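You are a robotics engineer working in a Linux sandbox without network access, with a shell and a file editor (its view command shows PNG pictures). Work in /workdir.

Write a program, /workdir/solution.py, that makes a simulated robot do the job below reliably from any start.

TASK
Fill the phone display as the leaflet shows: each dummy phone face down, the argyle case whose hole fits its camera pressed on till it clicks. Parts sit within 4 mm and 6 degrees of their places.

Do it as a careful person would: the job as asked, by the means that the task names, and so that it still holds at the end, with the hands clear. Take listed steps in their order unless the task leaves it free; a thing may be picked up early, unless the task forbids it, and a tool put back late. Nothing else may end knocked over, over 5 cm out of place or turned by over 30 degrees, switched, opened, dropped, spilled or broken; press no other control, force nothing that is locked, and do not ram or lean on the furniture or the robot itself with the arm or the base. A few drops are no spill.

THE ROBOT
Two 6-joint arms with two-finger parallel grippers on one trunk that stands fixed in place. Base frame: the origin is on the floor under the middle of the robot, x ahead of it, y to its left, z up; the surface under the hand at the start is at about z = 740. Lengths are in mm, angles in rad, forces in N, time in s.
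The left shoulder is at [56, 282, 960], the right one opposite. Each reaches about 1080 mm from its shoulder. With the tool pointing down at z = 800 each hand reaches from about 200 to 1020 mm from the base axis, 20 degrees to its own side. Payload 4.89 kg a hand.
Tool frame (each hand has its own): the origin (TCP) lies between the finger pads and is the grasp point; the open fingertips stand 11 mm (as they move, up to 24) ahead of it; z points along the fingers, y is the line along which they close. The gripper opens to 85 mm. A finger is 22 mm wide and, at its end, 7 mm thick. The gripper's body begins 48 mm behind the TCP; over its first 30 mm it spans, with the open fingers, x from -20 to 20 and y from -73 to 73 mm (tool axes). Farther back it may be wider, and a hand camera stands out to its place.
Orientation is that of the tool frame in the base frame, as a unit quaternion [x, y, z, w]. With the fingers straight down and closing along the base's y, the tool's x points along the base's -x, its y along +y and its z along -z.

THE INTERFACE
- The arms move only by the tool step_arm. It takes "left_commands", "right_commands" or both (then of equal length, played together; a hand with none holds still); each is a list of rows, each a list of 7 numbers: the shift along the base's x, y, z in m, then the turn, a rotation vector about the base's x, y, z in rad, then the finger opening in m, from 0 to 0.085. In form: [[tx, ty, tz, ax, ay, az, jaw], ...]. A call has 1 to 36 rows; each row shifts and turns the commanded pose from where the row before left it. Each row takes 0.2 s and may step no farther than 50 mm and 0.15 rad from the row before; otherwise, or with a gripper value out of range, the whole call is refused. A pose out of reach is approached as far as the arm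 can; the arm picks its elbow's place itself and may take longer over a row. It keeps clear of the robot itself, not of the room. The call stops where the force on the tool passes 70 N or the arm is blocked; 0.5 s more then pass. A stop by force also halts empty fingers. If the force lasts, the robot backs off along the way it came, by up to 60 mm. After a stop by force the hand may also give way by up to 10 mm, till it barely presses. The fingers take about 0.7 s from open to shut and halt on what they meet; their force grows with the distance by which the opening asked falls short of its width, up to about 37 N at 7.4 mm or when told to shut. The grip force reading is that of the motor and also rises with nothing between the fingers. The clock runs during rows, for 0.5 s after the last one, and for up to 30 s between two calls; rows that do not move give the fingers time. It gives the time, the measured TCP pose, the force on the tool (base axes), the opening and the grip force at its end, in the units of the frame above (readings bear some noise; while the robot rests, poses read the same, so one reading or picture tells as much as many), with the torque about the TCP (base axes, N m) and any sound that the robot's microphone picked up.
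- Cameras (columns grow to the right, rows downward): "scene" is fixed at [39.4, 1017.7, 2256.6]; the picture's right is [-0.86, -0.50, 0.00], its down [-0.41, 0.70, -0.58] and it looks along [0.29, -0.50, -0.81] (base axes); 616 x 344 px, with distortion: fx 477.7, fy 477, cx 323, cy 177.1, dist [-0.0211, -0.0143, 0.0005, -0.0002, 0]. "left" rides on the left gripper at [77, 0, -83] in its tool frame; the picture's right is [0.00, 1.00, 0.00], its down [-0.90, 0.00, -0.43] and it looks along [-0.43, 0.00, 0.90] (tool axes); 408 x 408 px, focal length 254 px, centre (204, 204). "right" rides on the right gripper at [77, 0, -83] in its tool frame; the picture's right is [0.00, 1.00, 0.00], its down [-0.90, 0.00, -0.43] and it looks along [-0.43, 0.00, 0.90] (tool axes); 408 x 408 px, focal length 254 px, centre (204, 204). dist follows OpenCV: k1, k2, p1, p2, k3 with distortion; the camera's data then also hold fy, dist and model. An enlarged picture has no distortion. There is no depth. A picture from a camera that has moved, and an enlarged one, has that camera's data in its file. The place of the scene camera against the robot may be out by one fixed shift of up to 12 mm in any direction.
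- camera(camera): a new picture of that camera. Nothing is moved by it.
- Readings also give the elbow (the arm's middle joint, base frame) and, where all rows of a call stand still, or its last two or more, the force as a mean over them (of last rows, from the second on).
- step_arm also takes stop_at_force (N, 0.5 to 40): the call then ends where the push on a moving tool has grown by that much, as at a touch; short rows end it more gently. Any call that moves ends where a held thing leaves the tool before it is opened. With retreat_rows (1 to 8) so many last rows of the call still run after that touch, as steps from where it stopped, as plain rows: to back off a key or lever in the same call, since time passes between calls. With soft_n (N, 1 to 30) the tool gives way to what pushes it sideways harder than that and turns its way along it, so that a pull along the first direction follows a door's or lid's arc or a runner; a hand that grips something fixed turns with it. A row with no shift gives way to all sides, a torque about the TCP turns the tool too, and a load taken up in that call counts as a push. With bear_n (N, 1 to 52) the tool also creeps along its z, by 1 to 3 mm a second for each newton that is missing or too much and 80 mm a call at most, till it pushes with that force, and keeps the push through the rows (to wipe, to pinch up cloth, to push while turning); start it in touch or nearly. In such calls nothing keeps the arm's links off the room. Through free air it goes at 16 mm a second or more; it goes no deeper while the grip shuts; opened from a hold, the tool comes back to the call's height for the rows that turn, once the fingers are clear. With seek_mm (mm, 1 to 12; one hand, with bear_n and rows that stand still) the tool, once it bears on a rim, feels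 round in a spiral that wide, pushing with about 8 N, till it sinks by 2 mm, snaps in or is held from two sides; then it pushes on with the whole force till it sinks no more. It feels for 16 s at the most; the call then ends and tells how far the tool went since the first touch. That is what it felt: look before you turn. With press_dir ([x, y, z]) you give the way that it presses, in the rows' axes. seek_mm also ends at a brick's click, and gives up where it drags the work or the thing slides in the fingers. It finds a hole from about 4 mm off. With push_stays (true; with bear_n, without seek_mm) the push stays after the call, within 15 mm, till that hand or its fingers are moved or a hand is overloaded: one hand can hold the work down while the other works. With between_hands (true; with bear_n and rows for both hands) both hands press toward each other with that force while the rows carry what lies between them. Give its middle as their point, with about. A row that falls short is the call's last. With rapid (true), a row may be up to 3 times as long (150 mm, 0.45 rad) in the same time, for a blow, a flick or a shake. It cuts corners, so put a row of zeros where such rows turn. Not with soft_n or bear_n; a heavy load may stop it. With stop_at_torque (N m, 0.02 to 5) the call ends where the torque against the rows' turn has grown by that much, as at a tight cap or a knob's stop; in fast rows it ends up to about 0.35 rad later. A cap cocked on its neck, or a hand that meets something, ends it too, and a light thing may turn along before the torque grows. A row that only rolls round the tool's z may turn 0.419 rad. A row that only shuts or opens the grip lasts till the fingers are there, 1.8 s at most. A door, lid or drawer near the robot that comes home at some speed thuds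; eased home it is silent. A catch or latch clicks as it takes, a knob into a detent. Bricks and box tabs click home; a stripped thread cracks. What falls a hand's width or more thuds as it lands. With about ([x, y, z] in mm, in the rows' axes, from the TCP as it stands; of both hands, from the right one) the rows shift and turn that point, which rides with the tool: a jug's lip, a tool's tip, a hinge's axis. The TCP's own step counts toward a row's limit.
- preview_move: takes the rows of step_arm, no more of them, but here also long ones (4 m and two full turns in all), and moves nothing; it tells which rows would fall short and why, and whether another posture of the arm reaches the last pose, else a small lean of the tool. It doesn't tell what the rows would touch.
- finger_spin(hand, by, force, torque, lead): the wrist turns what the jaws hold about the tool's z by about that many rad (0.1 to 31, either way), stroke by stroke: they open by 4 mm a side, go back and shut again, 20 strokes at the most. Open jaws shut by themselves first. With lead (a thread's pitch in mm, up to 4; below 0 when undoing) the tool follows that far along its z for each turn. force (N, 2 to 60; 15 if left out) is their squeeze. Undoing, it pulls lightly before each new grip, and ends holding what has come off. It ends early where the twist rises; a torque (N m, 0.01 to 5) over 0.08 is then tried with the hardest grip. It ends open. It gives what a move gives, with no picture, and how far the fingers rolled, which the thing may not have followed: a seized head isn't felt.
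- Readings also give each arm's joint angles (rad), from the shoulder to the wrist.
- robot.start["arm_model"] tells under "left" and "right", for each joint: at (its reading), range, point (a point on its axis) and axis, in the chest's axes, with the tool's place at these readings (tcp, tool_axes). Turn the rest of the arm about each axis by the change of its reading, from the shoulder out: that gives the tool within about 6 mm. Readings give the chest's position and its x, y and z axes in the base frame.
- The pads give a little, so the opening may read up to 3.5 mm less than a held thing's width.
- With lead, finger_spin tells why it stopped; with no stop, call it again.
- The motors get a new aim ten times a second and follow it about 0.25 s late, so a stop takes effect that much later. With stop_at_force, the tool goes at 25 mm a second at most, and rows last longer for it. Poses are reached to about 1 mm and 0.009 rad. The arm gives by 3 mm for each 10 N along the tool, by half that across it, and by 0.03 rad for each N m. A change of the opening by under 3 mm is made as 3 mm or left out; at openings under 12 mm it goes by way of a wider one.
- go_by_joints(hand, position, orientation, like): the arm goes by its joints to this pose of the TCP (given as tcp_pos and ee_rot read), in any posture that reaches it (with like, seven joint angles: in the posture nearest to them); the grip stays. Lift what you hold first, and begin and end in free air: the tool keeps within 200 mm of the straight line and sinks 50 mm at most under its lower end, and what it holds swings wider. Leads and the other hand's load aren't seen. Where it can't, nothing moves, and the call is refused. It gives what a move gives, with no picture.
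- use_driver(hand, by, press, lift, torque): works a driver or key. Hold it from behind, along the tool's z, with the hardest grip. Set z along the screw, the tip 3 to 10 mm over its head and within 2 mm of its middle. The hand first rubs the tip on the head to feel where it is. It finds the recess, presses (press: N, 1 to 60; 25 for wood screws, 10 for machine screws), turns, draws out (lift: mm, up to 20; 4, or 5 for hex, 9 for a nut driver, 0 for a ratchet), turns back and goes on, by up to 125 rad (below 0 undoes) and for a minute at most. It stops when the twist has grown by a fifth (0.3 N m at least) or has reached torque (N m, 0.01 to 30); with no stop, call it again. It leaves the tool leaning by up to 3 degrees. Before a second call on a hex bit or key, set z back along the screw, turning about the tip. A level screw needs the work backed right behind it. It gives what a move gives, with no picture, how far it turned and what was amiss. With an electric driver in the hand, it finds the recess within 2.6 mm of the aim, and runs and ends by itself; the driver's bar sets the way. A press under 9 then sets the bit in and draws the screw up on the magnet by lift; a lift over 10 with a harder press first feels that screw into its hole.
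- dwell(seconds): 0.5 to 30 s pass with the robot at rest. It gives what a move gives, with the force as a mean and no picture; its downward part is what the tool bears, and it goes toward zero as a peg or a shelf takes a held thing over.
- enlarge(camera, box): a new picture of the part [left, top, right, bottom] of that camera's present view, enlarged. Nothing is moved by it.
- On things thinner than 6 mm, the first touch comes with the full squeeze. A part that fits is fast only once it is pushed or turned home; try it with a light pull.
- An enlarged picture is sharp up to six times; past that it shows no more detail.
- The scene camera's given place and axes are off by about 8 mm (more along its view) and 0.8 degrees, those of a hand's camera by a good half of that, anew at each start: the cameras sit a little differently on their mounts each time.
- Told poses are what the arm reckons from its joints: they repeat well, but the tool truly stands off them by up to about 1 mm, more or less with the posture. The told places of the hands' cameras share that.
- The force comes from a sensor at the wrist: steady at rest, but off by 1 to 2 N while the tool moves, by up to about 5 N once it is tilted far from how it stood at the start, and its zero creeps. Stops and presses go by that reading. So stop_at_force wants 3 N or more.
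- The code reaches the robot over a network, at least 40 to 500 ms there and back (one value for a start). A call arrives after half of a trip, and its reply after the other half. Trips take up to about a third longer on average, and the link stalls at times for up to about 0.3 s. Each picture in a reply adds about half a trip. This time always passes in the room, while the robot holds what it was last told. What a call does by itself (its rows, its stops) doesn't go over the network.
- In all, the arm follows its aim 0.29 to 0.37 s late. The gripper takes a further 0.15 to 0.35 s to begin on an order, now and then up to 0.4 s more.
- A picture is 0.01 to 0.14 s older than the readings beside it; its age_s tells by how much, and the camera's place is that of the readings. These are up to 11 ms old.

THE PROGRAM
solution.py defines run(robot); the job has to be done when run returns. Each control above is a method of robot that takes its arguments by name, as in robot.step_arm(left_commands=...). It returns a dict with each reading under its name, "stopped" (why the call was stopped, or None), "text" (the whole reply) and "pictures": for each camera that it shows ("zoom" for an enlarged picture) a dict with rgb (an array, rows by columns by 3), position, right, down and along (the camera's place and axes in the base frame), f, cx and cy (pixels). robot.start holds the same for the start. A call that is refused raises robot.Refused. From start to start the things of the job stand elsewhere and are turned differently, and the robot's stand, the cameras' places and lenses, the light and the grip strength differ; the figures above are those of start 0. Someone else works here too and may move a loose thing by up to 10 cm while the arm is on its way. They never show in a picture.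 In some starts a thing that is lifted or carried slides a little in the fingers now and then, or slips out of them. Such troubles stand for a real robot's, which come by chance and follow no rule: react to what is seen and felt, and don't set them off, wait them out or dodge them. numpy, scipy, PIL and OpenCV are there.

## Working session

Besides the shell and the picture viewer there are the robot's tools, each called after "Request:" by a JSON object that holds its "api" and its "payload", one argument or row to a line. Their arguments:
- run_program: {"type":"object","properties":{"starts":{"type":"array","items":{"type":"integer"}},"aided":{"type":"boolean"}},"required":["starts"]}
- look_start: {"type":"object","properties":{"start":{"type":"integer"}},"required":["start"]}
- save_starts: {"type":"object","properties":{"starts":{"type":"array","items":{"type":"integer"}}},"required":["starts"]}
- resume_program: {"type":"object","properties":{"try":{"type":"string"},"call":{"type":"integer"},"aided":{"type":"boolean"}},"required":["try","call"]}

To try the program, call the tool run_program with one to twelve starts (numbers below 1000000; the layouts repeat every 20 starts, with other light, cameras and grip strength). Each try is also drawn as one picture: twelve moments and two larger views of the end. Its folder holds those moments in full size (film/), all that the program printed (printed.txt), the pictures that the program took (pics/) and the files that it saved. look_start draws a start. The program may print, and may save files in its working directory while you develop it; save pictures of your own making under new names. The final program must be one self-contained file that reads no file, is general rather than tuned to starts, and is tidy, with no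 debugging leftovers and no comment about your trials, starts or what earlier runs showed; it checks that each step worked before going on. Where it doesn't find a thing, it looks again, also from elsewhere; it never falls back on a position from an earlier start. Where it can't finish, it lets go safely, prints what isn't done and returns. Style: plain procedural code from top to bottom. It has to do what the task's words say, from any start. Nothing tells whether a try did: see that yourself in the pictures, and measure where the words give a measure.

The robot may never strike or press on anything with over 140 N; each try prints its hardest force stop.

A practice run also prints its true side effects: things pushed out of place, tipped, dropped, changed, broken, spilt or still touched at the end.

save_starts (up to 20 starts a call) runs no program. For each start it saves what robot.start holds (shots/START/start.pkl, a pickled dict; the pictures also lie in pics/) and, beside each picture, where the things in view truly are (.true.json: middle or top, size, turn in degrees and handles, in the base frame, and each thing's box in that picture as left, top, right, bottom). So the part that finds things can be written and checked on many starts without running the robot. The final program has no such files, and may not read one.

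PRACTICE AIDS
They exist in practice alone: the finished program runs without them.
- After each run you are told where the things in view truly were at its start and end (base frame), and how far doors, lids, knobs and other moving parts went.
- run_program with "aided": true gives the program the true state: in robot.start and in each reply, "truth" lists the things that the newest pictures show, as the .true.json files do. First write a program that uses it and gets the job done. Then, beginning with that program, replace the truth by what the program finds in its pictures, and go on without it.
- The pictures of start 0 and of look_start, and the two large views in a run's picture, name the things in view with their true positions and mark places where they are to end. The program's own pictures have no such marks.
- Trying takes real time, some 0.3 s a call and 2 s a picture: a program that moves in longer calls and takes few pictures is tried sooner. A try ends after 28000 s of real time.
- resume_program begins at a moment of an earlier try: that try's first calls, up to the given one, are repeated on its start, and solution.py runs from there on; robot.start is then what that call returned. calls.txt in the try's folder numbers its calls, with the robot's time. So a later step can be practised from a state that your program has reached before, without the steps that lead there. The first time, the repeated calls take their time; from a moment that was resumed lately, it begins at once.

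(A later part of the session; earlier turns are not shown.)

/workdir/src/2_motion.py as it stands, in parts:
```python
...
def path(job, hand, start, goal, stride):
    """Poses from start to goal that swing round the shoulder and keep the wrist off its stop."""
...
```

```bash
cd /workdir; cat src/3_views.py src/4_display.py src/9_main.py dev/tail.py dev/mont.py; cat /tmp/a.py
```

```text
# ---------------------------------------------------------------- pictures

def tones(rgb):
    """Log brightness and two colour differences, which shadow and exposure hardly change."""
    r, g, b = np.moveaxis(np.log(np.asarray(rgb, np.float32) + 20.0), -1, 0)
    return np.stack([(r + g + b) / 3, 1.5 * (r - g), 1.5 * (b - (r + g) / 2)], -1)


def project(view, points):
    """Pixel coordinates (column, row) of points, with the pixels' middles at whole numbers."""
    local = apply(inverse(view["camera"]), points)
    return view["centre"] + view["f"] * local[..., :2] / np.maximum(local[..., 2:], 1.0)


def unproject(view, pixels, z):
    """Where the rays through these pixels meet the level plane at height z."""
    flat = (np.asarray(pixels, float) - view["centre"]) / view["f"]
    rays = np.concatenate([flat, np.ones_like(flat[..., :1])], -1) @ view["camera"][:3, :3].T
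    eye = view["camera"][:3, 3]
    return eye + rays * (z - eye[2]) / np.minimum(rays[..., 2:], -0.05)


def sample(view, layer, points):
    """The picture's layer at these points (rows x columns x 3), and which of them are in view."""
    pixels = project(view, points).astype(np.float32)
    values = cv2.remap(view[layer], pixels, None, cv2.INTER_LINEAR, borderMode=cv2.BORDER_REPLICATE)
    return values, cv2.remap(view["free"], pixels, None, cv2.INTER_NEAREST) > 0


def grid(pose, half_x, half_y, step):
    xs, ys = (np.arange(-round(half / step), round(half / step) + 1) * step for half in (half_x, half_y))
    return apply(pose, np.stack(np.broadcast_arrays(xs[:, None], ys[None, :], 0.0), -1))


def blot_out(view, points):
    """Mark the outline of a convex body as hiding whatever lies behind it."""
    hull = cv2.convexHull(np.clip(project(view, points), -5000, 5000).round().astype(np.int32))
    cv2.fillConvexPoly(view["free"], hull, 0)


def blot_out_gripper(view, width):
    tip, inner = fingertip(width), width / 2
    for side in (1, -1):
        pad = [(12, inner - 0.5, inner + 8, tip + 1), (12, inner - 0.5, inner + 12, tip - 38)]
        finger = [(14, inner + 5, inner + 15, tip - 18), (15, inner - 1, inner + 28, tip - 45)]
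        links = [(20, inner - 2, inner + 30, tip - 42), (21, 2, 66, -62)]
        for sections in (pad, finger, links):
            corners = [(sign * x, side * y, z) for x, near, far, z in sections
                       for y in (near, far) for sign in (1, -1)]
            blot_out(view, apply(view["tool"], corners))
    body = list(itertools.product((-20, 22), (-45, 45), (-46, -75)))
    blot_out(view, apply(view["tool"], body))


def look(job, hand):
    picture = job["robot"].camera(camera=hand)["pictures"][hand]
    told = shift(*picture["position"])
    told[:3, :3] = Rotation.from_matrix(np.array([picture[k] for k in ("right", "down", "along")]).T).as_matrix()
    rgb = np.ascontiguousarray(picture["rgb"], np.float32)
    view = {"told": told, "camera": told @ nudge(job["mount"][hand]), "tool": tool(job, hand),
            "f": float(picture["f"]), "centre": np.array([picture["cx"], picture["cy"]]) - 0.5,
            "rgb": rgb, "tones": tones(cv2.GaussianBlur(rgb, (0, 0), 0.6)),
            "free": np.full(rgb.shape[:2], 255, np.uint8)}
    blot_out_gripper(view, opening(job, hand))
    return view


def viewpoint(job, hand, target, height, yaw=0.0, leans=(0, 10, 20, 30, 40)):
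    """A pose in reach that shows the target clear of the fingers, from as nearly above as can be."""
    for lean in leans:
        pose = turn("z", yaw) @ turn("y", CAMERA_LEAN - 12 - lean) @ DOWN
        eye = target + apply(turn("z", yaw) @ turn("y", -lean), [0, 0, height])
        pose[:3, 3] = eye - pose[:3, :3] @ CAMERA_IN_TOOL
        if in_reach(job, hand, pose):
            return pose
    return None


def look_at(job, target, height, yaw=0.0, hands=None):
    """Take a picture of the target with the first of these hands that can get a steep view."""
    hands = hands or sorted(HANDS, key=lambda h: np.linalg.norm(target - job["shoulder"][h]))
    for leans, hand in itertools.product(((0, 10, 20), (-10, 30, 40, 50)), hands):
        pose = viewpoint(job, hand, target, height, yaw, leans)
        if pose is not None:
            travel(job, hand, pose)
            return look(job, hand)
    return None


# ---------------------------------------------------------------- the display

def pocket(index):
    return shift(POCKET_X, POCKET_PITCH * (2 - index))


def display_print(points):
    """The colours of the empty display and the mat round it, at points in the display's frame."""
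    x, y = points[..., 0], points[..., 1]
    rgb = np.empty(x.shape + (3,), np.float32)
    rgb[:] = (205, 197, 192)
    band = x < -64.3
    diamond = abs(x + 69.9) / 5.6 + abs((y + 5) % 10 - 5) / 5.0 < 1
    rgb[band & ~diamond] = (115, 62, 108)
    rgb[band & diamond & ((y + 5) % 20 > 10)] = (190, 130, 45)
    dots = [(195, 190, 192), (190, 150, 75), (30, 28, 32), (60, 135, 85), (170, 40, 35)]
    for index, colour in enumerate(dots):
        radius = np.hypot(x - 1.3, y - pocket(index)[1, 3])
        rgb[radius < 10.2] = (80, 75, 75)
        rgb[radius < 9.8] = colour
    rgb[(abs(x) > PLATE_HALF[0]) | (abs(y) > PLATE_HALF[1])] = MAT_COLOUR
    return rgb


def print_patch(x, y, half_x, half_y, step):
    fine = display_print(grid(shift(x, y), half_x, half_y, step / 4))
    return np.ascontiguousarray(cv2.GaussianBlur(fine, (0, 0), 3.0)[::4, ::4])


def spot_display(view):
    """Match the whole display against a picture from afar; give the match and the pose."""
    step, z = 4.0, TABLE_Z + MAT_THICKNESS + PLATE_THICKNESS
    model = tones(print_patch(0, 0, 88, 240, step))
    model -= model.mean((0, 1))
    best = (-1.0, None)
    for yaw in range(-45, 46, 3):
        area = level(650.0, view["tool"][1, 3] / 2, z, yaw)
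        points = grid(area, 560, 720, step)
        image, seen = sample(view, "tones", points)
        image[~seen] = np.median(image[seen], 0)
        scores = cv2.matchTemplate(image, model, cv2.TM_CCOEFF_NORMED)
        _, score, _, (column, row) = cv2.minMaxLoc(np.nan_to_num(scores))
        if score > best[0]:
            best = (score, level(*points[row + len(model) // 2, column + model.shape[1] // 2], yaw))
    return best


def peak(scores):
    """The highest score and its place (row, column) to a fraction of a cell, or None at the border."""
    _, score, _, (column, row) = cv2.minMaxLoc(np.nan_to_num(scores))
    if not (0 < row < scores.shape[0] - 1 and 0 < column < scores.shape[1] - 1):
        return 0.0, None
    lines = (scores[row - 1:row + 2, column], scores[row, column - 1:column + 2])
    return score, np.array([row, column]) + [0.5 * (a - c) / min(a - 2 * b + c, -1e-6) for a, b, c in lines]


def match_print(view, display, slack):
    """Find the dots and pieces of the band near where they should be; give their places and pixels.

    The band repeats every 20 mm, so it takes part only in a narrow search.
    """
    step = 0.5
    patches = [(1.3, pocket(index)[1, 3], 13, 13) for index in range(5)]
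    if slack < 10:
        patches += [(-67.0, y, 7, 15) for y in range(-200, 201, 25)]
    places, pixels = [], []
    for x, y, half_x, half_y in patches:
        image, seen = sample(view, "rgb", grid(display @ shift(x, y), half_x + slack, half_y + slack, step))
        model = print_patch(x, y, half_x, half_y, step)
        score, cell = peak(cv2.matchTemplate(image, model, cv2.TM_CCOEFF_NORMED))
        if score < 0.7:
            continue
        row, column = cell.round().astype(int)
        if seen[row:row + model.shape[0], column:column + model.shape[1]].all():
            places.append([x, y, 0.0])
            pixels.append(project(view, apply(display, [*(cell * step - slack + [x, y]), 0.0])))
    return np.reshape(places, (-1, 3)), np.reshape(pixels, (-1, 2))


def calibrate(job, hand):
    """Learn how the hand's camera truly sits on its mount, and where the display is, from several views."""
    display = job["display"]
    target = apply(display, [-40.0, 100.0 * SIDE[hand], 0.0])
    views = []
    for yaw, height, leans in [(0, 260, (0, 10, 20)), (0, 190, (40, 30)), (75, 190, (10, 20, 30, 0)),
                               (-75, 190, (10, 20, 30, 0)), (0, 190, (-10, 0, 10, 20))]:
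        for back in (0, 40, 80):
            pose = viewpoint(job, hand, target - [back, 0, 0], height, heading(display) + yaw, leans)
            if pose is not None:
                travel(job, hand, pose)
                views.append(look(job, hand))
                break
    start = np.r_[job["mount"][hand], display[:3, 3], heading(display)]
    spread = np.r_[5, 5, 5, 0.7, 0.7, 0.7, 50, 50, 10, 10]
    best = start

    def misses(values):
        errors = [0.3 * (values - start) / spread]
        for view, (places, pixels) in zip(views, matches):
            view["camera"] = view["told"] @ nudge(values[:6])
            errors.append((project(view, apply(level(*values[6:]), places)) - pixels).ravel())
        return np.concatenate(errors)

    for slack in (30, 6, 3):
        matches = [match_print(view, level(*best[6:]), slack) for view in views]
        best = least_squares(misses, best, loss="cauchy", f_scale=max(0.4, slack / 10)).x
        errors = abs(misses(best)[len(best):])
    if sum(len(places) >= 5 for places, _ in matches) < 4 or np.median(errors) > 0.5:
        raise Trouble(f"the {hand} camera could not make out the display's print")
    job["mount"][hand], job["display"] = best[:6], level(*best[6:])


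def find_display(job):
    """Spot the display from high up, trying other angles if need be."""
    for yaw, pitch in ((0, 0), (0, 15), (30, 0), (30, -15)):
        found = []
        for hand in HANDS:
            go(job, hand, park_pose(job, hand) @ turn("z", yaw * SIDE[hand]) @ turn("y", pitch), within=5.0)
            found.append(spot_display(look(job, hand)))
        score, display = max(found, key=lambda match: match[0])
        if score > 0.5:
            job["display"] = display
            return
    raise Trouble("the display was not found")


# ---------------------------------------------------------------- the job

def new_job(robot):
    start = robot.start
    return {"robot": robot, "reading": start, "jaw": dict.fromkeys(HANDS, OPEN),
            "shoulder": {hand: np.add(start["arm_model"][hand]["point"][0], start["chest position"]) for hand in HANDS},
            "mount": {hand: np.zeros(6) for hand in HANDS}, "display": None, "parts": {}}


def run(robot):
    job = new_job(robot)
    for hand in HANDS:
        rise(job, hand, TABLE_Z + 400.0)
        park(job, hand)
    find_display(job)
    print('DISPLAY', job['display'][:3,3], heading(job['display']))
    for hand in HANDS:
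        calibrate(job, hand)
        print('CAL', hand, job['mount'][hand].round(2), job['display'][:3,3].round(2), heading(job['display']))
        for y in (130, 400):
            look_at(job, apply(job['display'], [-140, y * SIDE[hand], 0]), 380, hands=[hand])


# ======== development recorder ========
import pickle as _pk, time as _tm
class _Rec:
    def __init__(s, robot):
        s._r = robot; s.start = robot.start; s.Refused = robot.Refused
        s._f = open('log.pkl', 'wb'); _pk.dump(('start', {}, robot.start), s._f); s.truth = {}; s.n = 0
    def __getattr__(s, name):
        def call(**kw):
            try:
                r = getattr(s._r, name)(**kw)
            except s.Refused as e:
                _pk.dump((name, kw, str(e)), s._f); s._f.flush(); raise
            s.n += 1
            _pk.dump((name, kw, r), s._f); s._f.flush()
            for t in r.get('truth') or []: s.truth[t['name']] = t
            return r
        return call
_run = run
def run(robot):
    r = _Rec(robot)
    if '_hook' in globals(): _hook(r)
    t = _tm.process_time()
    _run(r)
    print('CPU', round(_tm.process_time() - t, 1))
import sys,cv2,numpy as np
def mont(files,out,cols=3,size=None,label=False):
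    ims=[cv2.imread(f) if isinstance(f,str) else f for f in files]
    if size: ims=[cv2.resize(i,None,fx=size,fy=size,interpolation=cv2.INTER_CUBIC if size>1 else cv2.INTER_AREA) for i in ims]
    h=max(i.shape[0] for i in ims); w=max(i.shape[1] for i in ims)
    rows=(len(ims)+cols-1)//cols
    W=np.zeros((rows*h,cols*w,3),np.uint8)
    for k,i in enumerate(ims):
        if i.ndim==2: i=np.dstack([i]*3)
        W[k//cols*h:k//cols*h+i.shape[0],k%cols*w:k%cols*w+i.shape[1]]=i
    cv2.imwrite(out,W)
if __name__=='__main__':
    mont(sys.argv[4:],sys.argv[1],int(sys.argv[2]),float(sys.argv[3]))
import json,pickle,glob
for s in range(20):
    d=pickle.load(open(f'shots/{s}/start.pkl','rb'))
    T={}
    for c in ['scene','left','right']:
        for t in json.load(open(f'shots/{s}/pics/000_{c}.true.json'))['things']: T[t['name']]=t
    print('==',s,d['left_tcp_pos'],d['right_tcp_pos'],d['pictures']['scene']['position'],d['pictures']['scene']['f'],d['pictures']['scene']['rgb'].shape, d['pictures']['left']['f'],d['chest position'])
    o=[]
    for n,t in sorted(T.items(),key=lambda x:x[1]['centre'][1]):
        n=n.replace('small ','').replace(' argyle case','C').replace(' dummy phone','P').replace('phone ','')
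        o.append(f"{n}:{','.join(str(int(x)) for x in t['centre'])}/{int(t.get('yaw',0))}"+(f"/t{t['tilt']}" if t.get('tilt') else ''))
    print('  ',' '.join(o))
```

```bash
cd /workdir; ls runs/010_start1 runs/010_start1/pics; cat runs/010_start1/printed.txt; python3 /tmp/a.py | grep -v ==
```

```text
runs/010_start1:
calls.txt
film
film.png
log.pkl
pics
printed.txt
solution.py

runs/010_start1/pics:
000_left.json
000_left.png
000_right.json
000_right.png
000_scene.json
000_scene.png
007_left.json
007_left.png
010_right.json
010_right.png
013_left.json
013_left.png
015_left.json
015_left.png
018_left.json
018_left.png
021_left.json
021_left.png
023_left.json
023_left.png
027_left.json
027_left.png
030_left.json
030_left.png
034_right.json
034_right.png
036_right.json
036_right.png
039_right.json
039_right.png
042_right.json
042_right.png
044_right.json
044_right.png
048_right.json
048_right.png
051_right.json
051_right.png
DISPLAY [470.  117.3 757. ] -0.0
CAL left [ 3.52 -0.27 -0.37 -0.38 -0.96  0.72] [472.61 115.48 758.23] -0.28756840287932717
CAL right [10.67 -0.47  4.82  0.23  0.13  0.45] [473.47 114.88 758.14] -0.21118687727631616
CPU 8.2
   blueC:619,-372,751/-6/t4 purpleC:597,-225,754/1 greyC:603,-103,754/-87 clearC:603,-17,754/-88 pinkC:603,69,754/-92 work mat:695,115,744/-90 display:773,115,755/-90 leaflet:1025,121,873/-90 blackP:603,161,755/-92 whiteP:603,247,755/-87 redP:603,333,755/-89 greenP:569,422,755/-96 goldP:614,566,753/-71/t9
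   blueC:290,-293,754/-134 purpleC:303,-189,754/-91 greyC:303,-103,754/-87 clearC:303,-17,754/-88 pinkC:303,69,754/-92 leaflet:690,115,873/-90 display:473,115,755/-90 work mat:395,115,744/-90 blackP:303,161,755/-92 whiteP:303,247,755/-87 redP:282,346,755/-89 greenP:303,419,755/-93 goldP:293,580,752/121/t6 blue polishing cloth:659,624,758/0
   purple t-shirt:768,-618,784/0 blueC:386,-501,752/53/t6 purpleC:353,-339,754/-91 greyC:353,-253,754/-87 clearC:353,-167,754/-88 pinkC:353,-81,754/-92 leaflet:740,-35,873/-90 display:523,-35,755/-90 work mat:445,-35,744/-90 blackP:353,11,755/-92 whiteP:353,97,755/-87 redP:353,183,755/-89 greenP:353,269,755/-93 goldP:333,411,754/-106/t11
   blueC:693,-370,751/39/t4 purpleC:703,-189,754/-91 greyC:664,-107,754/-89 clearC:703,-17,754/-88 pinkC:703,69,754/-92 work mat:795,115,744/-90 blackP:703,161,755/-92 whiteP:703,247,755/-87 redP:703,333,755/-89 greenP:703,419,755/-93 goldP:748,540,755/-159
   blueC:596,-342,752/99/t9 purpleC:579,-219,754/149 greyC:603,-103,754/-87 clearC:603,-17,754/-88 pinkC:603,69,754/-92 work mat:695,115,744/-90 display:773,115,755/-90 blackP:603,161,755/-92 whiteP:603,247,755/-87 redP:603,333,755/-89 greenP:603,419,755/-93 goldP:665,522,755/126
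   blueC:331,-380,754/-167/t7 purpleC:303,-239,754/-91 greyC:303,-153,754/-87 clearC:248,-61,754/-98 pinkC:303,19,754/-92 leaflet:690,65,873/-90 display:473,65,755/-90 work mat:395,65,744/-90 blackP:303,111,755/-92 whiteP:303,197,755/-87 redP:303,283,755/-89 greenP:265,371,755/98 goldP:388,484,755/-151 blue polishing cloth:659,574,758/0
   blueC:348,-320,753/-44/t7 purpleC:403,-189,754/-91 greyC:403,-103,754/-87 clearC:371,-21,754/95 pinkC:403,69,754/-92 display:573,115,755/-90 work mat:495,115,744/-90 leaflet:790,115,873/-90 blackP:403,161,755/-92 whiteP:403,247,755/-87 redP:403,333,755/-89 greenP:403,419,755/-93 goldP:446,566,754/22/t7
   purple t-shirt:819,-567,784/0 blueC:378,-432,753/111/t8 purpleC:415,-309,754/-77 greyC:403,-203,754/-87 clearC:403,-117,754/-88 pinkC:403,-31,754/-92 leaflet:832,2,873/-88 display:573,15,755/-90 work mat:495,15,744/-90 blackP:403,61,755/-92 whiteP:403,147,755/-87 redP:403,233,755/-89 greenP:403,319,755/-93 goldP:491,438,755/-162
   blueC:365,-297,754/-167 purpleC:403,-189,754/-91 greyC:403,-103,754/-87 clearC:403,-17,754/-88 pinkC:403,69,754/-92 display:573,115,755/-90 work mat:495,115,744/-90 leaflet:790,115,873/-90 blackP:403,161,755/-92 whiteP:403,247,755/-87 redP:403,333,755/-89 greenP:403,419,755/-93 goldP:418,594,752/-151/t5 blue polishing cloth:759,624,758/0
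   purple t-shirt:818,-468,784/0 blueC:382,-310,754/165 purpleC:403,-189,754/-91 greyC:403,-103,754/-87 clearC:403,-17,754/-88 pinkC:403,69,754/-92 leaflet:790,115,873/-90 display:573,115,755/-90 work mat:495,115,744/-90 blackP:403,161,755/-92 whiteP:403,247,755/-87 redP:403,333,755/-89 greenP:403,419,755/-93 goldP:313,539,752/179/t11
   purple t-shirt:768,-618,784/0 blueC:377,-473,754/121 purpleC:353,-339,754/-91 greyC:353,-253,754/-87 clearC:353,-167,754/-88 pinkC:353,-81,754/-92 display:523,-35,755/-90 work mat:445,-35,744/-90 leaflet:789,-23,873/-93 blackP:353,11,755/-92 whiteP:353,97,755/-87 redP:353,183,755/-89 greenP:353,269,755/-93 goldP:319,400,755/169
   blueC:352,-269,752/-105/t8 purpleC:403,-139,754/-91 greyC:403,-53,754/-87 clearC:403,33,754/-88 pinkC:403,119,754/-92 display:573,165,755/-90 work mat:495,165,744/-90 leaflet:790,165,873/-90 blackP:403,211,755/-92 whiteP:403,297,755/-87 redP:403,383,755/-89 greenP:403,469,755/-93 goldP:386,644,752/8/t5 blue polishing cloth:759,674,758/0
   purple t-shirt:768,-568,784/0 blueC:357,-447,751/84/t8 purpleC:337,-336,754/-88 greyC:352,-232,754/-176 clearC:353,-117,754/-88 pinkC:321,-19,754/80 leaflet:740,15,873/-90 display:523,15,755/-90 work mat:445,15,744/-90 blackP:353,61,755/-92 whiteP:353,147,755/-87 redP:353,233,755/-89 greenP:353,319,755/-93 goldP:362,427,755/173
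   blueC:242,-284,752/-87/t7 purpleC:303,-139,754/-91 greyC:303,-53,754/-87 clearC:303,33,754/-88 pinkC:303,119,754/-92 leaflet:690,165,873/-90 display:473,165,755/-90 work mat:395,165,744/-90 blackP:303,211,755/-92 whiteP:303,297,755/-87 redP:328,373,755/-88 greenP:303,469,755/-93 goldP:332,610,754/-3/t8 blue polishing cloth:659,674,758/0
   purple t-shirt:819,-567,784/0 blueC:431,-405,754/28 purpleC:403,-289,754/-91 greyC:403,-203,754/-87 clearC:403,-117,754/-88 pinkC:403,-31,754/-92 leaflet:790,15,873/-90 display:573,15,755/-90 work mat:495,15,744/-90 blackP:403,61,755/-92 whiteP:403,147,755/-87 redP:403,233,755/-89 greenP:403,319,755/-93 goldP:402,491,752/-15/t5 blue polishing cloth:758,524,758/0
   blueC:432,-256,754/-34 purpleC:453,-139,754/-91 greyC:453,-53,754/-87 clearC:453,33,754/-88 pinkC:453,119,754/-92 work mat:545,165,744/-90 display:623,165,755/-90 blackP:453,211,755/-92 whiteP:453,297,755/-87 redP:468,388,755/-97 greenP:453,469,755/-93 goldP:513,622,753/136/t6
   blueC:580,-318,754/12 purpleC:603,-189,754/-91 greyC:603,-103,754/-87 clearC:603,-17,754/-88 pinkC:603,69,754/-92 work mat:695,115,744/-90 display:773,115,755/-90 blackP:603,161,755/-92 whiteP:603,247,755/-87 redP:569,337,755/-76 greenP:603,419,755/-93 goldP:571,560,754/-10/t7
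   blueC:655,-353,752/-13/t5 purpleC:714,-200,754/-75 greyC:703,-103,754/-87 clearC:703,-17,754/-88 pinkC:703,69,754/-92 work mat:795,115,744/-90 display:873,115,755/-90 blackP:703,161,755/-92 whiteP:703,247,755/-87 redP:703,333,755/-89 greenP:703,419,755/-93 goldP:686,534,755/162
   purpleC:303,-189,754/-91 greyC:303,-103,754/-87 clearC:303,-17,754/-88 pinkC:303,69,754/-92 leaflet:690,115,873/-90 display:473,115,755/-90 blackP:303,161,755/-92 whiteP:303,247,755/-87 redP:303,333,755/-89 greenP:303,419,755/-93 goldP:339,561,754/105/t11 blue polishing cloth:659,624,758/0
   blueC:569,-316,754/-6 purpleC:692,-254,754/-66 greyC:603,-103,754/-87 clearC:603,-17,754/-88 pinkC:603,69,754/-92 work mat:695,115,744/-90 display:773,115,755/-90 blackP:603,161,755/-92 whiteP:603,247,755/-87 redP:603,333,755/-89 greenP:603,419,755/-93 goldP:594,619,747/-54
```

Request:
{"api": "run_program", "payload": {
  "starts": [0,2,4,5,6,7,8,10,11,12],
  "aided": true
}}

```text
start 0: the program ran to its end; ended at 80 s after 38 calls; force stops 0; side effects: none; picture: runs/011_start0/film.png
truly, at the start (base frame, mm): white dummy phone middle [603.0, 247.0, 755.0], turned -87.0 degrees; gold dummy phone middle [614.0, 566.0, 753.0], turned -71.0 degrees; black dummy phone middle [603.0, 161.0, 755.0], turned -92.0 degrees; green dummy phone middle [569.0, 422.0, 755.0], turned -96.0 degrees; red dummy phone middle [603.0, 333.0, 755.0], turned -89.0 degrees; small grey argyle case middle [603.0, -103.0, 754.0], turned -87.0 degrees; small blue argyle case middle [619.0, -372.0, 751.0], turned -6.0 degrees; small pink argyle case middle [603.0, 69.0, 754.0], turned -92.0 degrees; small purple argyle case middle [597.0, -225.0, 754.0], turned 1.0 degrees; small clear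 argyle case middle [603.0, -17.0, 754.0], turned -88.0 degrees; phone work mat middle [695.0, 115.0, 744.0], turned -90.0 degrees; phone display middle [773.0, 115.0, 755.0], turned -90.0 degrees; leaflet middle [1025.0, 121.0, 873.0], turned -90.0 degrees
truly, at the end (base frame, mm): white dummy phone middle [603.0, 247.0, 755.0], turned -87.0 degrees; gold dummy phone middle [614.0, 566.0, 753.0], turned -71.0 degrees; black dummy phone middle [603.0, 161.0, 755.0], turned -92.0 degrees; green dummy phone middle [569.0, 422.0, 755.0], turned -96.0 degrees; red dummy phone middle [603.0, 333.0, 755.0], turned -89.0 degrees; small grey argyle case middle [603.0, -103.0, 754.0], turned -87.0 degrees; small blue argyle case middle [619.0, -372.0, 751.0], turned -6.0 degrees; small pink argyle case middle [603.0, 69.0, 754.0], turned -92.0 degrees; small purple argyle case middle [597.0, -225.0, 754.0], turned 1.0 degrees; small clear argyle case middle [603.0, -17.0, 754.0], turned -88.0 degrees
DISPLAY [774. 109. 757.] -0.0
CAL left [ 2.43 -4.49 13.9  -0.17 -0.16  0.32] [772.89 115.73 757.06] -0.004346108536533654
CAL right [-5.31 -2.44 -2.04  0.1  -0.28  0.1 ] [773.44 115.02 758.32] -0.10214687580908866
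CPU 6.7

start 2: the program ran to its end; ended at 75 s after 39 calls; force stops 0; side effects: none; picture: runs/011_start2/film.png
truly, at the start (base frame, mm): white dummy phone middle [353.0, 97.0, 755.0], turned -87.0 degrees; gold dummy phone middle [333.0, 411.0, 754.0], turned -106.0 degrees; black dummy phone middle [353.0, 11.0, 755.0], turned -92.0 degrees; green dummy phone middle [353.0, 269.0, 755.0], turned -93.0 degrees; red dummy phone middle [353.0, 183.0, 755.0], turned -89.0 degrees; small grey argyle case middle [353.0, -253.0, 754.0], turned -87.0 degrees; small blue argyle case middle [386.0, -501.0, 752.0], turned 53.0 degrees; small pink argyle case middle [353.0, -81.0, 754.0], turned -92.0 degrees; small purple argyle case middle [353.0, -339.0, 754.0], turned -91.0 degrees; small clear argyle case middle [353.0, -167.0, 754.0], turned -88.0 degrees; leaflet middle [740.0, -35.0, 873.0], turned -90.0 degrees; phone display middle [523.0, -35.0, 755.0], turned -90.0 degrees; phone work mat middle [445.0, -35.0, 744.0], turned -90.0 degrees; purple t-shirt middle [768.0, -618.0, 784.0], its own corners (two of the hem, then the upper outer ends) [[862.0, -610.0, 743.0], [758.0, -637.0, 742.0], [849.0, -489.0, 752.0], [837.0, -677.0, 741.0]], the middle of its top edge [658.0, -586.0, 744.0], 12% lying open
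truly, at the end (base frame, mm): white dummy phone middle [353.0, 97.0, 755.0], turned -87.0 degrees; gold dummy phone middle [333.0, 411.0, 754.0], turned -106.0 degrees; black dummy phone middle [353.0, 11.0, 755.0], turned -92.0 degrees; green dummy phone middle [353.0, 269.0, 755.0], turned -93.0 degrees; red dummy phone middle [353.0, 183.0, 755.0], turned -89.0 degrees; small grey argyle case middle [353.0, -253.0, 754.0], turned -87.0 degrees; small blue argyle case middle [386.0, -501.0, 752.0], turned 53.0 degrees; small pink argyle case middle [353.0, -81.0, 754.0], turned -92.0 degrees; small purple argyle case middle [353.0, -339.0, 754.0], turned -91.0 degrees; small clear argyle case middle [353.0, -167.0, 754.0], turned -88.0 degrees
DISPLAY [514.   -37.15 757.  ] -0.0
CAL left [ 0.23 -2.58  2.46 -0.14 -0.43 -0.06] [521.6  -35.98 757.63] -0.3175893349899563
CAL right [ 0.41  2.5  -0.63 -0.5  -0.08  0.07] [522.31 -35.5  758.43] -0.1959786535390246
CPU 5.3

start 4: the program ran to its end; ended at 77 s after 38 calls; force stops 0; side effects: none; picture: runs/011_start4/film.png
truly, at the start (base frame, mm): white dummy phone middle [603.0, 247.0, 755.0], turned -87.0 degrees; gold dummy phone middle [665.0, 522.0, 755.0], turned 126.0 degrees; black dummy phone middle [603.0, 161.0, 755.0], turned -92.0 degrees; green dummy phone middle [603.0, 419.0, 755.0], turned -93.0 degrees; red dummy phone middle [603.0, 333.0, 755.0], turned -89.0 degrees; small grey argyle case middle [603.0, -103.0, 754.0], turned -87.0 degrees; small blue argyle case middle [596.0, -342.0, 752.0], turned 99.0 degrees; small pink argyle case middle [603.0, 69.0, 754.0], turned -92.0 degrees; small purple argyle case middle [579.0, -219.0, 754.0], turned 149.0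 degrees; small clear argyle case middle [603.0, -17.0, 754.0], turned -88.0 degrees; phone work mat middle [695.0, 115.0, 744.0], turned -90.0 degrees; phone display middle [773.0, 115.0, 755.0], turned -90.0 degrees
truly, at the end (base frame, mm): white dummy phone middle [603.0, 247.0, 755.0], turned -87.0 degrees; gold dummy phone middle [665.0, 522.0, 755.0], turned 126.0 degrees; black dummy phone middle [603.0, 161.0, 755.0], turned -92.0 degrees; green dummy phone middle [603.0, 419.0, 755.0], turned -93.0 degrees; red dummy phone middle [603.0, 333.0, 755.0], turned -89.0 degrees; small grey argyle case middle [603.0, -103.0, 754.0], turned -87.0 degrees; small blue argyle case middle [596.0, -342.0, 752.0], turned 99.0 degrees; small pink argyle case middle [603.0, 69.0, 754.0], turned -92.0 degrees; small purple argyle case middle [579.0, -219.0, 754.0], turned 149.0 degrees; small clear argyle case middle [603.0, -17.0, 754.0], turned -88.0 degrees
DISPLAY [754.   121.15 757.  ] -0.0
CAL left [ 0.4   7.01 -1.6  -0.36 -0.2   0.04] [771.97 115.24 757.21] -0.04091977027040208
CAL right [ 5.62 -0.63 -1.5  -0.56  0.41  0.63] [773.09 114.59 756.76] -0.47859053532119106
CPU 5.2

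start 5: the program crashed; ended at 7 s after 5 calls; force stops 0; side effects: none; picture: runs/011_start5/film.png
truly, at the start (base frame, mm): white dummy phone middle [303.0, 197.0, 755.0], turned -87.0 degrees; gold dummy phone middle [388.0, 484.0, 755.0], turned -151.0 degrees; black dummy phone middle [303.0, 111.0, 755.0], turned -92.0 degrees; green dummy phone middle [265.0, 371.0, 755.0], turned 98.0 degrees; red dummy phone middle [303.0, 283.0, 755.0], turned -89.0 degrees; small grey argyle case middle [303.0, -153.0, 754.0], turned -87.0 degrees; small blue argyle case middle [331.0, -380.0, 754.0], turned -167.0 degrees; small pink argyle case middle [303.0, 19.0, 754.0], turned -92.0 degrees; small purple argyle case middle [303.0, -239.0, 754.0], turned -91.0 degrees; small clear argyle case middle [248.0, -61.0, 754.0], turned -98.0 degrees; leaflet middle [690.0, 65.0, 873.0], turned -90.0 degrees; phone display middle [473.0, 65.0, 755.0], turned -90.0 degrees; blue polishing cloth middle [659.0, 574.0, 758.0], its own corners [[599.0, 647.0, 749.0], [637.0, 565.0, 741.0], [646.0, 519.0, 744.0], [712.0, 654.0, 741.0]], 26% lying open; phone work mat middle [395.0, 65.0, 744.0], turned -90.0 degrees
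truly, at the end (base frame, mm): white dummy phone middle [303.0, 197.0, 755.0], turned -87.0 degrees; gold dummy phone middle [388.0, 484.0, 755.0], turned -151.0 degrees; black dummy phone middle [303.0, 111.0, 755.0], turned -92.0 degrees; green dummy phone middle [265.0, 371.0, 755.0], turned 98.0 degrees; red dummy phone middle [303.0, 283.0, 755.0], turned -89.0 degrees; small grey argyle case middle [303.0, -153.0, 754.0], turned -87.0 degrees; small blue argyle case middle [331.0, -380.0, 754.0], turned -167.0 degrees; small pink argyle case middle [303.0, 19.0, 754.0], turned -92.0 degrees; small purple argyle case middle [303.0, -239.0, 754.0], turned -91.0 degrees; small clear argyle case middle [248.0, -61.0, 754.0], turned -98.0 degrees; leaflet middle [690.0, 65.0, 873.0], turned -90.0 degrees; phone display middle [473.0, 65.0, 755.0], turned -90.0 degrees; phone work mat middle [395.0, 65.0, 744.0], turned -90.0 degrees
Traceback (most recent call last):
  File "solution.py", line 512, in run
    _run(r)
    ~~~~^^^
  File "solution.py", line 480, in run
    park(job, hand)
    ~~~~^^^^^^^^^^^
  File "solution.py", line 237, in park
    go(job, hand, park_pose(job, hand), within=5.0)
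    ~~^^^^^^^^^^^^^^^^^^^^^^^^^^^^^^^^^^^^^^^^^^^^^
  File "solution.py", line 198, in go
    raise Trouble(f"the {hand} arm was stopped: {stopped}")
<run_path>.Trouble: the left arm was stopped: stopped in row 3 (left hand): the arm was blocked; the commanded pose is now the measured one

start 6: the program ran to its end; ended at 76 s after 39 calls; force stops 0; side effects: none; picture: runs/011_start6/film.png
truly, at the start (base frame, mm): white dummy phone middle [403.0, 247.0, 755.0], turned -87.0 degrees; gold dummy phone middle [446.0, 566.0, 754.0], turned 22.0 degrees; black dummy phone middle [403.0, 161.0, 755.0], turned -92.0 degrees; green dummy phone middle [403.0, 419.0, 755.0], turned -93.0 degrees; red dummy phone middle [403.0, 333.0, 755.0], turned -89.0 degrees; small grey argyle case middle [403.0, -103.0, 754.0], turned -87.0 degrees; small blue argyle case middle [348.0, -320.0, 753.0], turned -44.0 degrees; small pink argyle case middle [403.0, 69.0, 754.0], turned -92.0 degrees; small purple argyle case middle [403.0, -189.0, 754.0], turned -91.0 degrees; small clear argyle case middle [371.0, -21.0, 754.0], turned 95.0 degrees; phone display middle [573.0, 115.0, 755.0], turned -90.0 degrees; phone work mat middle [495.0, 115.0, 744.0], turned -90.0 degrees; leaflet middle [790.0, 115.0, 873.0], turned -90.0 degrees
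truly, at the end (base frame, mm): white dummy phone middle [403.0, 247.0, 755.0], turned -87.0 degrees; gold dummy phone middle [446.0, 566.0, 754.0], turned 22.0 degrees; black dummy phone middle [403.0, 161.0, 755.0], turned -92.0 degrees; green dummy phone middle [403.0, 419.0, 755.0], turned -93.0 degrees; red dummy phone middle [403.0, 333.0, 755.0], turned -89.0 degrees; small grey argyle case middle [403.0, -103.0, 754.0], turned -87.0 degrees; small blue argyle case middle [348.0, -320.0, 753.0], turned -44.0 degrees; small pink argyle case middle [403.0, 69.0, 754.0], turned -92.0 degrees; small purple argyle case middle [403.0, -189.0, 754.0], turned -91.0 degrees; small clear argyle case middle [371.0, -21.0, 754.0], turned 95.0 degrees
DISPLAY [570.  120.9 757. ] -0.0
CAL left [-2.29 -0.88  1.73  0.19 -0.14 -0.63] [573.12 114.82 757.72] 0.08030762174318215
CAL right [ 2.71  1.66 -1.56  0.04  0.24  0.13] [572.84 114.62 757.63] -0.11177107798725776
CPU 5.9

start 7: the program ran to its end; ended at 79 s after 39 calls; force stops 0; side effects: none; picture: runs/011_start7/film.png
truly, at the start (base frame, mm): white dummy phone middle [403.0, 147.0, 755.0], turned -87.0 degrees; gold dummy phone middle [491.0, 438.0, 755.0], turned -162.0 degrees; black dummy phone middle [403.0, 61.0, 755.0], turned -92.0 degrees; green dummy phone middle [403.0, 319.0, 755.0], turned -93.0 degrees; red dummy phone middle [403.0, 233.0, 755.0], turned -89.0 degrees; small grey argyle case middle [403.0, -203.0, 754.0], turned -87.0 degrees; small blue argyle case middle [378.0, -432.0, 753.0], turned 111.0 degrees; small pink argyle case middle [403.0, -31.0, 754.0], turned -92.0 degrees; small purple argyle case middle [415.0, -309.0, 754.0], turned -77.0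 degrees; small clear argyle case middle [403.0, -117.0, 754.0], turned -88.0 degrees; phone display middle [573.0, 15.0, 755.0], turned -90.0 degrees; phone work mat middle [495.0, 15.0, 744.0], turned -90.0 degrees; leaflet middle [832.0, 2.0, 873.0], turned -88.0 degrees; purple t-shirt middle [819.0, -567.0, 784.0], its own corners (two of the hem, then the upper outer ends) [[912.0, -559.0, 743.0], [808.0, -586.0, 742.0], [899.0, -439.0, 752.0], [887.0, -627.0, 741.0]], the middle of its top edge [708.0, -535.0, 744.0], 12% lying open
truly, at the end (base frame, mm): white dummy phone middle [403.0, 147.0, 755.0], turned -87.0 degrees; gold dummy phone middle [491.0, 438.0, 755.0], turned -162.0 degrees; black dummy phone middle [403.0, 61.0, 755.0], turned -92.0 degrees; green dummy phone middle [403.0, 319.0, 755.0], turned -93.0 degrees; red dummy phone middle [403.0, 233.0, 755.0], turned -89.0 degrees; small grey argyle case middle [403.0, -203.0, 754.0], turned -87.0 degrees; small blue argyle case middle [378.0, -432.0, 753.0], turned 111.0 degrees; small pink argyle case middle [403.0, -31.0, 754.0], turned -92.0 degrees; small purple argyle case middle [415.0, -309.0, 754.0], turned -77.0 degrees; small clear argyle case middle [403.0, -117.0, 754.0], turned -88.0 degrees
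DISPLAY [566.    5.1 757. ] -0.0
CAL left [-0.94 -6.95  3.69 -0.66  0.72 -0.37] [572.77  14.58 756.62] 0.20083726522039633
CAL right [-4.58  2.15  6.17 -0.23 -0.27 -0.2 ] [572.82  14.69 758.54] 0.3790269633559334
CPU 5.7

start 8: the program ran to its end; ended at 87 s after 39 calls; force stops 0; side effects: none; picture: runs/011_start8/film.png
truly, at the start (base frame, mm): white dummy phone middle [403.0, 247.0, 755.0], turned -87.0 degrees; gold dummy phone middle [418.0, 594.0, 752.0], turned -151.0 degrees; black dummy phone middle [403.0, 161.0, 755.0], turned -92.0 degrees; green dummy phone middle [403.0, 419.0, 755.0], turned -93.0 degrees; red dummy phone middle [403.0, 333.0, 755.0], turned -89.0 degrees; small grey argyle case middle [403.0, -103.0, 754.0], turned -87.0 degrees; small blue argyle case middle [365.0, -297.0, 754.0], turned -167.0 degrees; small pink argyle case middle [403.0, 69.0, 754.0], turned -92.0 degrees; small purple argyle case middle [403.0, -189.0, 754.0], turned -91.0 degrees; small clear argyle case middle [403.0, -17.0, 754.0], turned -88.0 degrees; phone display middle [573.0, 115.0, 755.0], turned -90.0 degrees; phone work mat middle [495.0, 115.0, 744.0], turned -90.0 degrees; leaflet middle [790.0, 115.0, 873.0], turned -90.0 degrees; blue polishing cloth middle [759.0, 624.0, 758.0], its own corners [[699.0, 697.0, 749.0], [737.0, 615.0, 741.0], [746.0, 569.0, 744.0], [812.0, 704.0, 741.0]], 26% lying open
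truly, at the end (base frame, mm): white dummy phone middle [403.0, 247.0, 755.0], turned -87.0 degrees; gold dummy phone middle [418.0, 594.0, 752.0], turned -151.0 degrees; black dummy phone middle [403.0, 161.0, 755.0], turned -92.0 degrees; green dummy phone middle [403.0, 419.0, 755.0], turned -93.0 degrees; red dummy phone middle [403.0, 333.0, 755.0], turned -89.0 degrees; small grey argyle case middle [403.0, -103.0, 754.0], turned -87.0 degrees; small blue argyle case middle [365.0, -297.0, 754.0], turned -167.0 degrees; small pink argyle case middle [403.0, 69.0, 754.0], turned -92.0 degrees; small purple argyle case middle [403.0, -189.0, 754.0], turned -91.0 degrees; small clear argyle case middle [403.0, -17.0, 754.0], turned -88.0 degrees
DISPLAY [570.   105.15 757.  ] -0.0
CAL left [ 1.09  5.29 -3.48  0.42  0.52  0.13] [573.09 114.54 757.4 ] -0.08669342001240296
CAL right [-0.94 -1.6  -3.36  0.11  0.1   0.4 ] [573.4  113.89 757.64] -0.30777340586691115
CPU 5.3

start 10: the program ran to its end; ended at 74 s after 39 calls; force stops 0; side effects: none; picture: runs/011_start10/film.png
truly, at the start (base frame, mm): white dummy phone middle [353.0, 97.0, 755.0], turned -87.0 degrees; gold dummy phone middle [319.0, 400.0, 755.0], turned 169.0 degrees; black dummy phone middle [353.0, 11.0, 755.0], turned -92.0 degrees; green dummy phone middle [353.0, 269.0, 755.0], turned -93.0 degrees; red dummy phone middle [353.0, 183.0, 755.0], turned -89.0 degrees; small grey argyle case middle [353.0, -253.0, 754.0], turned -87.0 degrees; small blue argyle case middle [377.0, -473.0, 754.0], turned 121.0 degrees; small pink argyle case middle [353.0, -81.0, 754.0], turned -92.0 degrees; small purple argyle case middle [353.0, -339.0, 754.0], turned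 -91.0 degrees; small clear argyle case middle [353.0, -167.0, 754.0], turned -88.0 degrees; phone display middle [523.0, -35.0, 755.0], turned -90.0 degrees; phone work mat middle [445.0, -35.0, 744.0], turned -90.0 degrees; leaflet middle [789.0, -23.0, 873.0], turned -93.0 degrees; purple t-shirt middle [768.0, -618.0, 784.0], its own corners (two of the hem, then the upper outer ends) [[862.0, -610.0, 743.0], [758.0, -637.0, 742.0], [849.0, -489.0, 752.0], [837.0, -677.0, 741.0]], the middle of its top edge [658.0, -586.0, 744.0], 12% lying open
truly, at the end (base frame, mm): white dummy phone middle [353.0, 97.0, 755.0], turned -87.0 degrees; gold dummy phone middle [319.0, 400.0, 755.0], turned 169.0 degrees; black dummy phone middle [353.0, 11.0, 755.0], turned -92.0 degrees; green dummy phone middle [353.0, 269.0, 755.0], turned -93.0 degrees; red dummy phone middle [353.0, 183.0, 755.0], turned -89.0 degrees; small grey argyle case middle [353.0, -253.0, 754.0], turned -87.0 degrees; small blue argyle case middle [377.0, -473.0, 754.0], turned 121.0 degrees; small pink argyle case middle [353.0, -81.0, 754.0], turned -92.0 degrees; small purple argyle case middle [353.0, -339.0, 754.0], turned -91.0 degrees; small clear argyle case middle [353.0, -167.0, 754.0], turned -88.0 degrees
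DISPLAY [522.   -36.95 757.  ] -0.0
CAL left [-4.    2.54  2.81 -0.02  0.19  0.21] [522.46 -35.33 757.18] -0.12021611155792057
CAL right [-0.09 -3.61  0.18 -0.1   0.2   0.23] [522.35 -35.32 757.84] -0.18532738640561713
CPU 7.3

start 11: the program ran to its end; ended at 82 s after 39 calls; force stops 0; side effects: none; picture: runs/011_start11/film.png
truly, at the start (base frame, mm): white dummy phone middle [403.0, 297.0, 755.0], turned -87.0 degrees; gold dummy phone middle [386.0, 644.0, 752.0], turned 8.0 degrees; black dummy phone middle [403.0, 211.0, 755.0], turned -92.0 degrees; green dummy phone middle [403.0, 469.0, 755.0], turned -93.0 degrees; red dummy phone middle [403.0, 383.0, 755.0], turned -89.0 degrees; small grey argyle case middle [403.0, -53.0, 754.0], turned -87.0 degrees; small blue argyle case middle [352.0, -269.0, 752.0], turned -105.0 degrees; small pink argyle case middle [403.0, 119.0, 754.0], turned -92.0 degrees; small purple argyle case middle [403.0, -139.0, 754.0], turned -91.0 degrees; small clear argyle case middle [403.0, 33.0, 754.0], turned -88.0 degrees; phone display middle [573.0, 165.0, 755.0], turned -90.0 degrees; phone work mat middle [495.0, 165.0, 744.0], turned -90.0 degrees; leaflet middle [790.0, 165.0, 873.0], turned -90.0 degrees; blue polishing cloth middle [759.0, 674.0, 758.0], its own corners [[699.0, 747.0, 749.0], [737.0, 665.0, 741.0], [746.0, 619.0, 744.0], [812.0, 754.0, 741.0]], 26% lying open
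truly, at the end (base frame, mm): white dummy phone middle [403.0, 297.0, 755.0], turned -87.0 degrees; gold dummy phone middle [386.0, 644.0, 752.0], turned 8.0 degrees; black dummy phone middle [403.0, 211.0, 755.0], turned -92.0 degrees; green dummy phone middle [403.0, 469.0, 755.0], turned -93.0 degrees; red dummy phone middle [403.0, 383.0, 755.0], turned -89.0 degrees; small grey argyle case middle [403.0, -53.0, 754.0], turned -87.0 degrees; small blue argyle case middle [352.0, -269.0, 752.0], turned -105.0 degrees; small pink argyle case middle [403.0, 119.0, 754.0], turned -92.0 degrees; small purple argyle case middle [403.0, -139.0, 754.0], turned -91.0 degrees; small clear argyle case middle [403.0, 33.0, 754.0], turned -88.0 degrees
DISPLAY [562.  172.9 757. ] -0.0
CAL left [-1.49  3.08 -3.55 -0.49 -0.33 -0.26] [573.43 164.68 757.14] 0.04506838981749993
CAL right [-0.5   1.76 -1.44  0.23 -0.05  0.16] [573.16 163.78 757.79] -0.05327143849941179
CPU 6.6

start 12: the program ran to its end; ended at 86 s after 39 calls; force stops 0; side effects: none; picture: runs/011_start12/film.png
truly, at the start (base frame, mm): white dummy phone middle [353.0, 147.0, 755.0], turned -87.0 degrees; gold dummy phone middle [362.0, 427.0, 755.0], turned 173.0 degrees; black dummy phone middle [353.0, 61.0, 755.0], turned -92.0 degrees; green dummy phone middle [353.0, 319.0, 755.0], turned -93.0 degrees; red dummy phone middle [353.0, 233.0, 755.0], turned -89.0 degrees; small grey argyle case middle [352.0, -232.0, 754.0], turned -176.0 degrees; small blue argyle case middle [357.0, -447.0, 751.0], turned 84.0 degrees; small pink argyle case middle [321.0, -19.0, 754.0], turned 80.0 degrees; small purple argyle case middle [337.0, -336.0, 754.0], turned -88.0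 degrees; small clear argyle case middle [353.0, -117.0, 754.0], turned -88.0 degrees; leaflet middle [740.0, 15.0, 873.0], turned -90.0 degrees; phone display middle [523.0, 15.0, 755.0], turned -90.0 degrees; phone work mat middle [445.0, 15.0, 744.0], turned -90.0 degrees; purple t-shirt middle [768.0, -568.0, 784.0], its own corners (two of the hem, then the upper outer ends) [[862.0, -560.0, 743.0], [758.0, -587.0, 742.0], [849.0, -439.0, 752.0], [837.0, -627.0, 741.0]], the middle of its top edge [658.0, -536.0, 744.0], 12% lying open
truly, at the end (base frame, mm): white dummy phone middle [353.0, 147.0, 755.0], turned -87.0 degrees; gold dummy phone middle [362.0, 427.0, 755.0], turned 173.0 degrees; black dummy phone middle [353.0, 61.0, 755.0], turned -92.0 degrees; green dummy phone middle [353.0, 319.0, 755.0], turned -93.0 degrees; red dummy phone middle [353.0, 233.0, 755.0], turned -89.0 degrees; small grey argyle case middle [352.0, -232.0, 754.0], turned -176.0 degrees; small blue argyle case middle [357.0, -447.0, 751.0], turned 84.0 degrees; small pink argyle case middle [321.0, -19.0, 754.0], turned 80.0 degrees; small purple argyle case middle [337.0, -336.0, 754.0], turned -88.0 degrees; small clear argyle case middle [353.0, -117.0, 754.0], turned -88.0 degrees
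DISPLAY [522.   13.1 757. ] -0.0
CAL left [-0.28 -1.84 -0.78 -0.14  0.36 -0.54] [523.97  15.49 757.13] 0.40171663861585777
CAL right [-0.13  0.23 -0.64  0.05  0.45 -0.17] [522.97  14.72 758.46] -0.011080058475324261
CPU 6.2
```

```bash
cd /workdir; cat runs/011_start5/calls.txt; cat > dev/logs.py <<'E'
import pickle,sys
def load(d):
    out=[]
    with open(d+'/log.pkl','rb') as f:
        while True:
            try: out.append(pickle.load(f))
            except EOFError: break
    return out
if __name__=='__main__':
    L=load(sys.argv[1]); a=int(sys.argv[2]) if len(sys.argv)>2 else 0; b=int(sys.argv[3]) if len(sys.argv)>3 else len(L)
    for i,(n,kw,r) in list(enumerate(L))[a:b]:
        k={x:(len(v) if x.endswith('commands') else v) for x,v in kw.items()}
        if isinstance(r,str): print(i,n,k,'REFUSED',r); continue
        s=''
        for h in ('left','right'):
            if h+'_tcp_pos' in r and (h+'_commands' in kw or n in('start','dwell')):
                s+=f" {h} {r[h+'_tcp_pos']} F{r[h+'_ft_force']} w{r[h+'_gripper_width']} g{r[h+'_grasp_force']} q{r[h+'_joint angles']}"
        heard=[l for l in r.get('text','').split('\n') if 'heard' in l]
        print(i,n,k,r.get('time'),s,r.get('stopped') or '',heard or '')
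E
python3 dev/logs.py runs/011_start5; python3 - <<'E'
import sys; sys.path.insert(0,'dev')
from logs import load
L=load('runs/011_start5')
print(L[-1][2]['text'])
for r in L[-1][1]['left_commands']: print([round(x,4) for x in r])
E
```

```text
1 1.8 s step_arm
2 2.8 s step_arm
3 3.7 s step_arm
4 4.7 s step_arm
5 6.6 s step_arm
0 start {} 0.0  left [589.5, 289.3, 1007.3] F[0.0, 0.0, 0.0] w85.1 g0.0 q[-0.007, 0.14, 0.0, 1.773, 1.915, 1.571, -0.007] right [537.7, -158.5, 1076.7] F[0.0, 0.0, 0.0] w85.1 g0.0 q[0.253, 0.096, 0.0, 1.639, 1.737, 1.571, 0.253]  
1 step_arm {'left_commands': 8} 1.8  left [587.5, 289.1, 1099.9] F[-0.2, 0.1, 0.2] w85.1 g0.1 q[-0.005, 0.087, 0.0, 1.59, 1.677, 1.571, -0.007] stopped in row 7 (left hand): the arm was blocked (hand on something outside); the commanded pose is now the measured one 
2 step_arm {'left_commands': 3} 2.8  left [584.4, 288.2, 1099.9] F[0.4, -0.1, 0.0] w85.1 g0.1 q[-0.005, 0.086, 0.0, 1.588, 1.663, 1.569, -0.007] stopped in row 2 (left hand): the arm was blocked (hand on something outside); the commanded pose is now the measured one 
3 step_arm {'left_commands': 3} 3.7  left [580.3, 287.3, 1100.1] F[1.6, -0.4, 2.7] w85.1 g0.0 q[-0.005, 0.084, 0.0, 1.587, 1.648, 1.567, -0.007] stopped in row 3 (left hand): the arm was blocked (hand on something outside); the commanded pose is now the measured one 
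4 step_arm {'left_commands': 3} 4.7  left [576.2, 285.3, 1100.5] F[-0.2, 0.1, -0.5] w85.1 g0.0 q[-0.002, 0.084, 0.0, 1.581, 1.623, 1.566, -0.007] stopped in row 3 (left hand): the arm was blocked (hand on something outside); the commanded pose is now the measured one 
5 step_arm {'left_commands': 10} 6.6  left [557.2, 287.9, 1090.0] F[0.1, -0.2, 1.0] w85.1 g0.1 q[-0.005, 0.059, 0.0, 1.627, 1.613, 1.566, -0.012] stopped in row 3 (left hand): the arm was blocked; the commanded pose is now the measured one 
time: 6.6
left_tcp_pos: [557.2, 287.9, 1090.0]
left_ee_rot: [0.003, 0.999, -0.003, -0.038]
left_ft_force: [0.1, -0.2, 1.0]
left_wrist_torque: [0.06, 0.01, 0.03]
left_gripper_width: 85.1
left_grasp_force: 0.1
left_joint angles: [-0.005, 0.059, 0.0, 1.627, 1.613, 1.566, -0.012]
left_elbow: [85.1, 413.1, 1383.9]
right_tcp_pos: [537.7, -158.5, 1076.7]
right_ee_rot: [0.001, 1.0, 0.0, 0.001]
right_ft_force: [0.3, -0.2, 0.2]
right_wrist_torque: [0.04, 0.03, -0.01]
right_gripper_width: 85.1
right_grasp_force: 0.1
right_joint angles: [0.253, 0.096, 0.0, 1.639, 1.737, 1.571, 0.253]
right_elbow: [98.0, -403.1, 1383.0]
left joints allow a turn about the tool's z of: [2.967, -2.967]
the left wrist leant on something, up to 65 N
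chest position: [0.2, -0.1, 959.8]
chest axes: [[1.0, 0.0, 0.0], [0.0, 1.0, 0.0], [0.0, 0.0, 1.0]]
hardest press of base, trunk or arm so far: 68 N
stops so far: 5
stopped in row 3 (left hand): the arm was blocked; the commanded pose is now the measured one
[-0.0087, 0.0022, 0.0123, 0.0001, -0.0107, 0.0003, 0.085]
[-0.0174, 0.0044, 0.0246, 0.0003, -0.0213, 0.0006, 0.085]
[-0.0248, 0.0062, 0.0351, 0.0004, -0.0305, 0.0009, 0.085]
[-0.0248, 0.0063, 0.0351, 0.0005, -0.0305, 0.0009, 0.085]
[-0.0248, 0.0063, 0.0351, 0.0005, -0.0305, 0.0009, 0.085]
[-0.0248, 0.0063, 0.0351, 0.0005, -0.0305, 0.0009, 0.085]
[-0.0248, 0.0063, 0.0351, 0.0005, -0.0305, 0.0009, 0.085]
[-0.0174, 0.0045, 0.0246, 0.0004, -0.0213, 0.0006, 0.085]
[-0.0087, 0.0022, 0.0123, 0.0002, -0.0107, 0.0003, 0.085]
[0.0, 0.0, 0.0, 0.0, 0.0, 0.0, 0.085]
```

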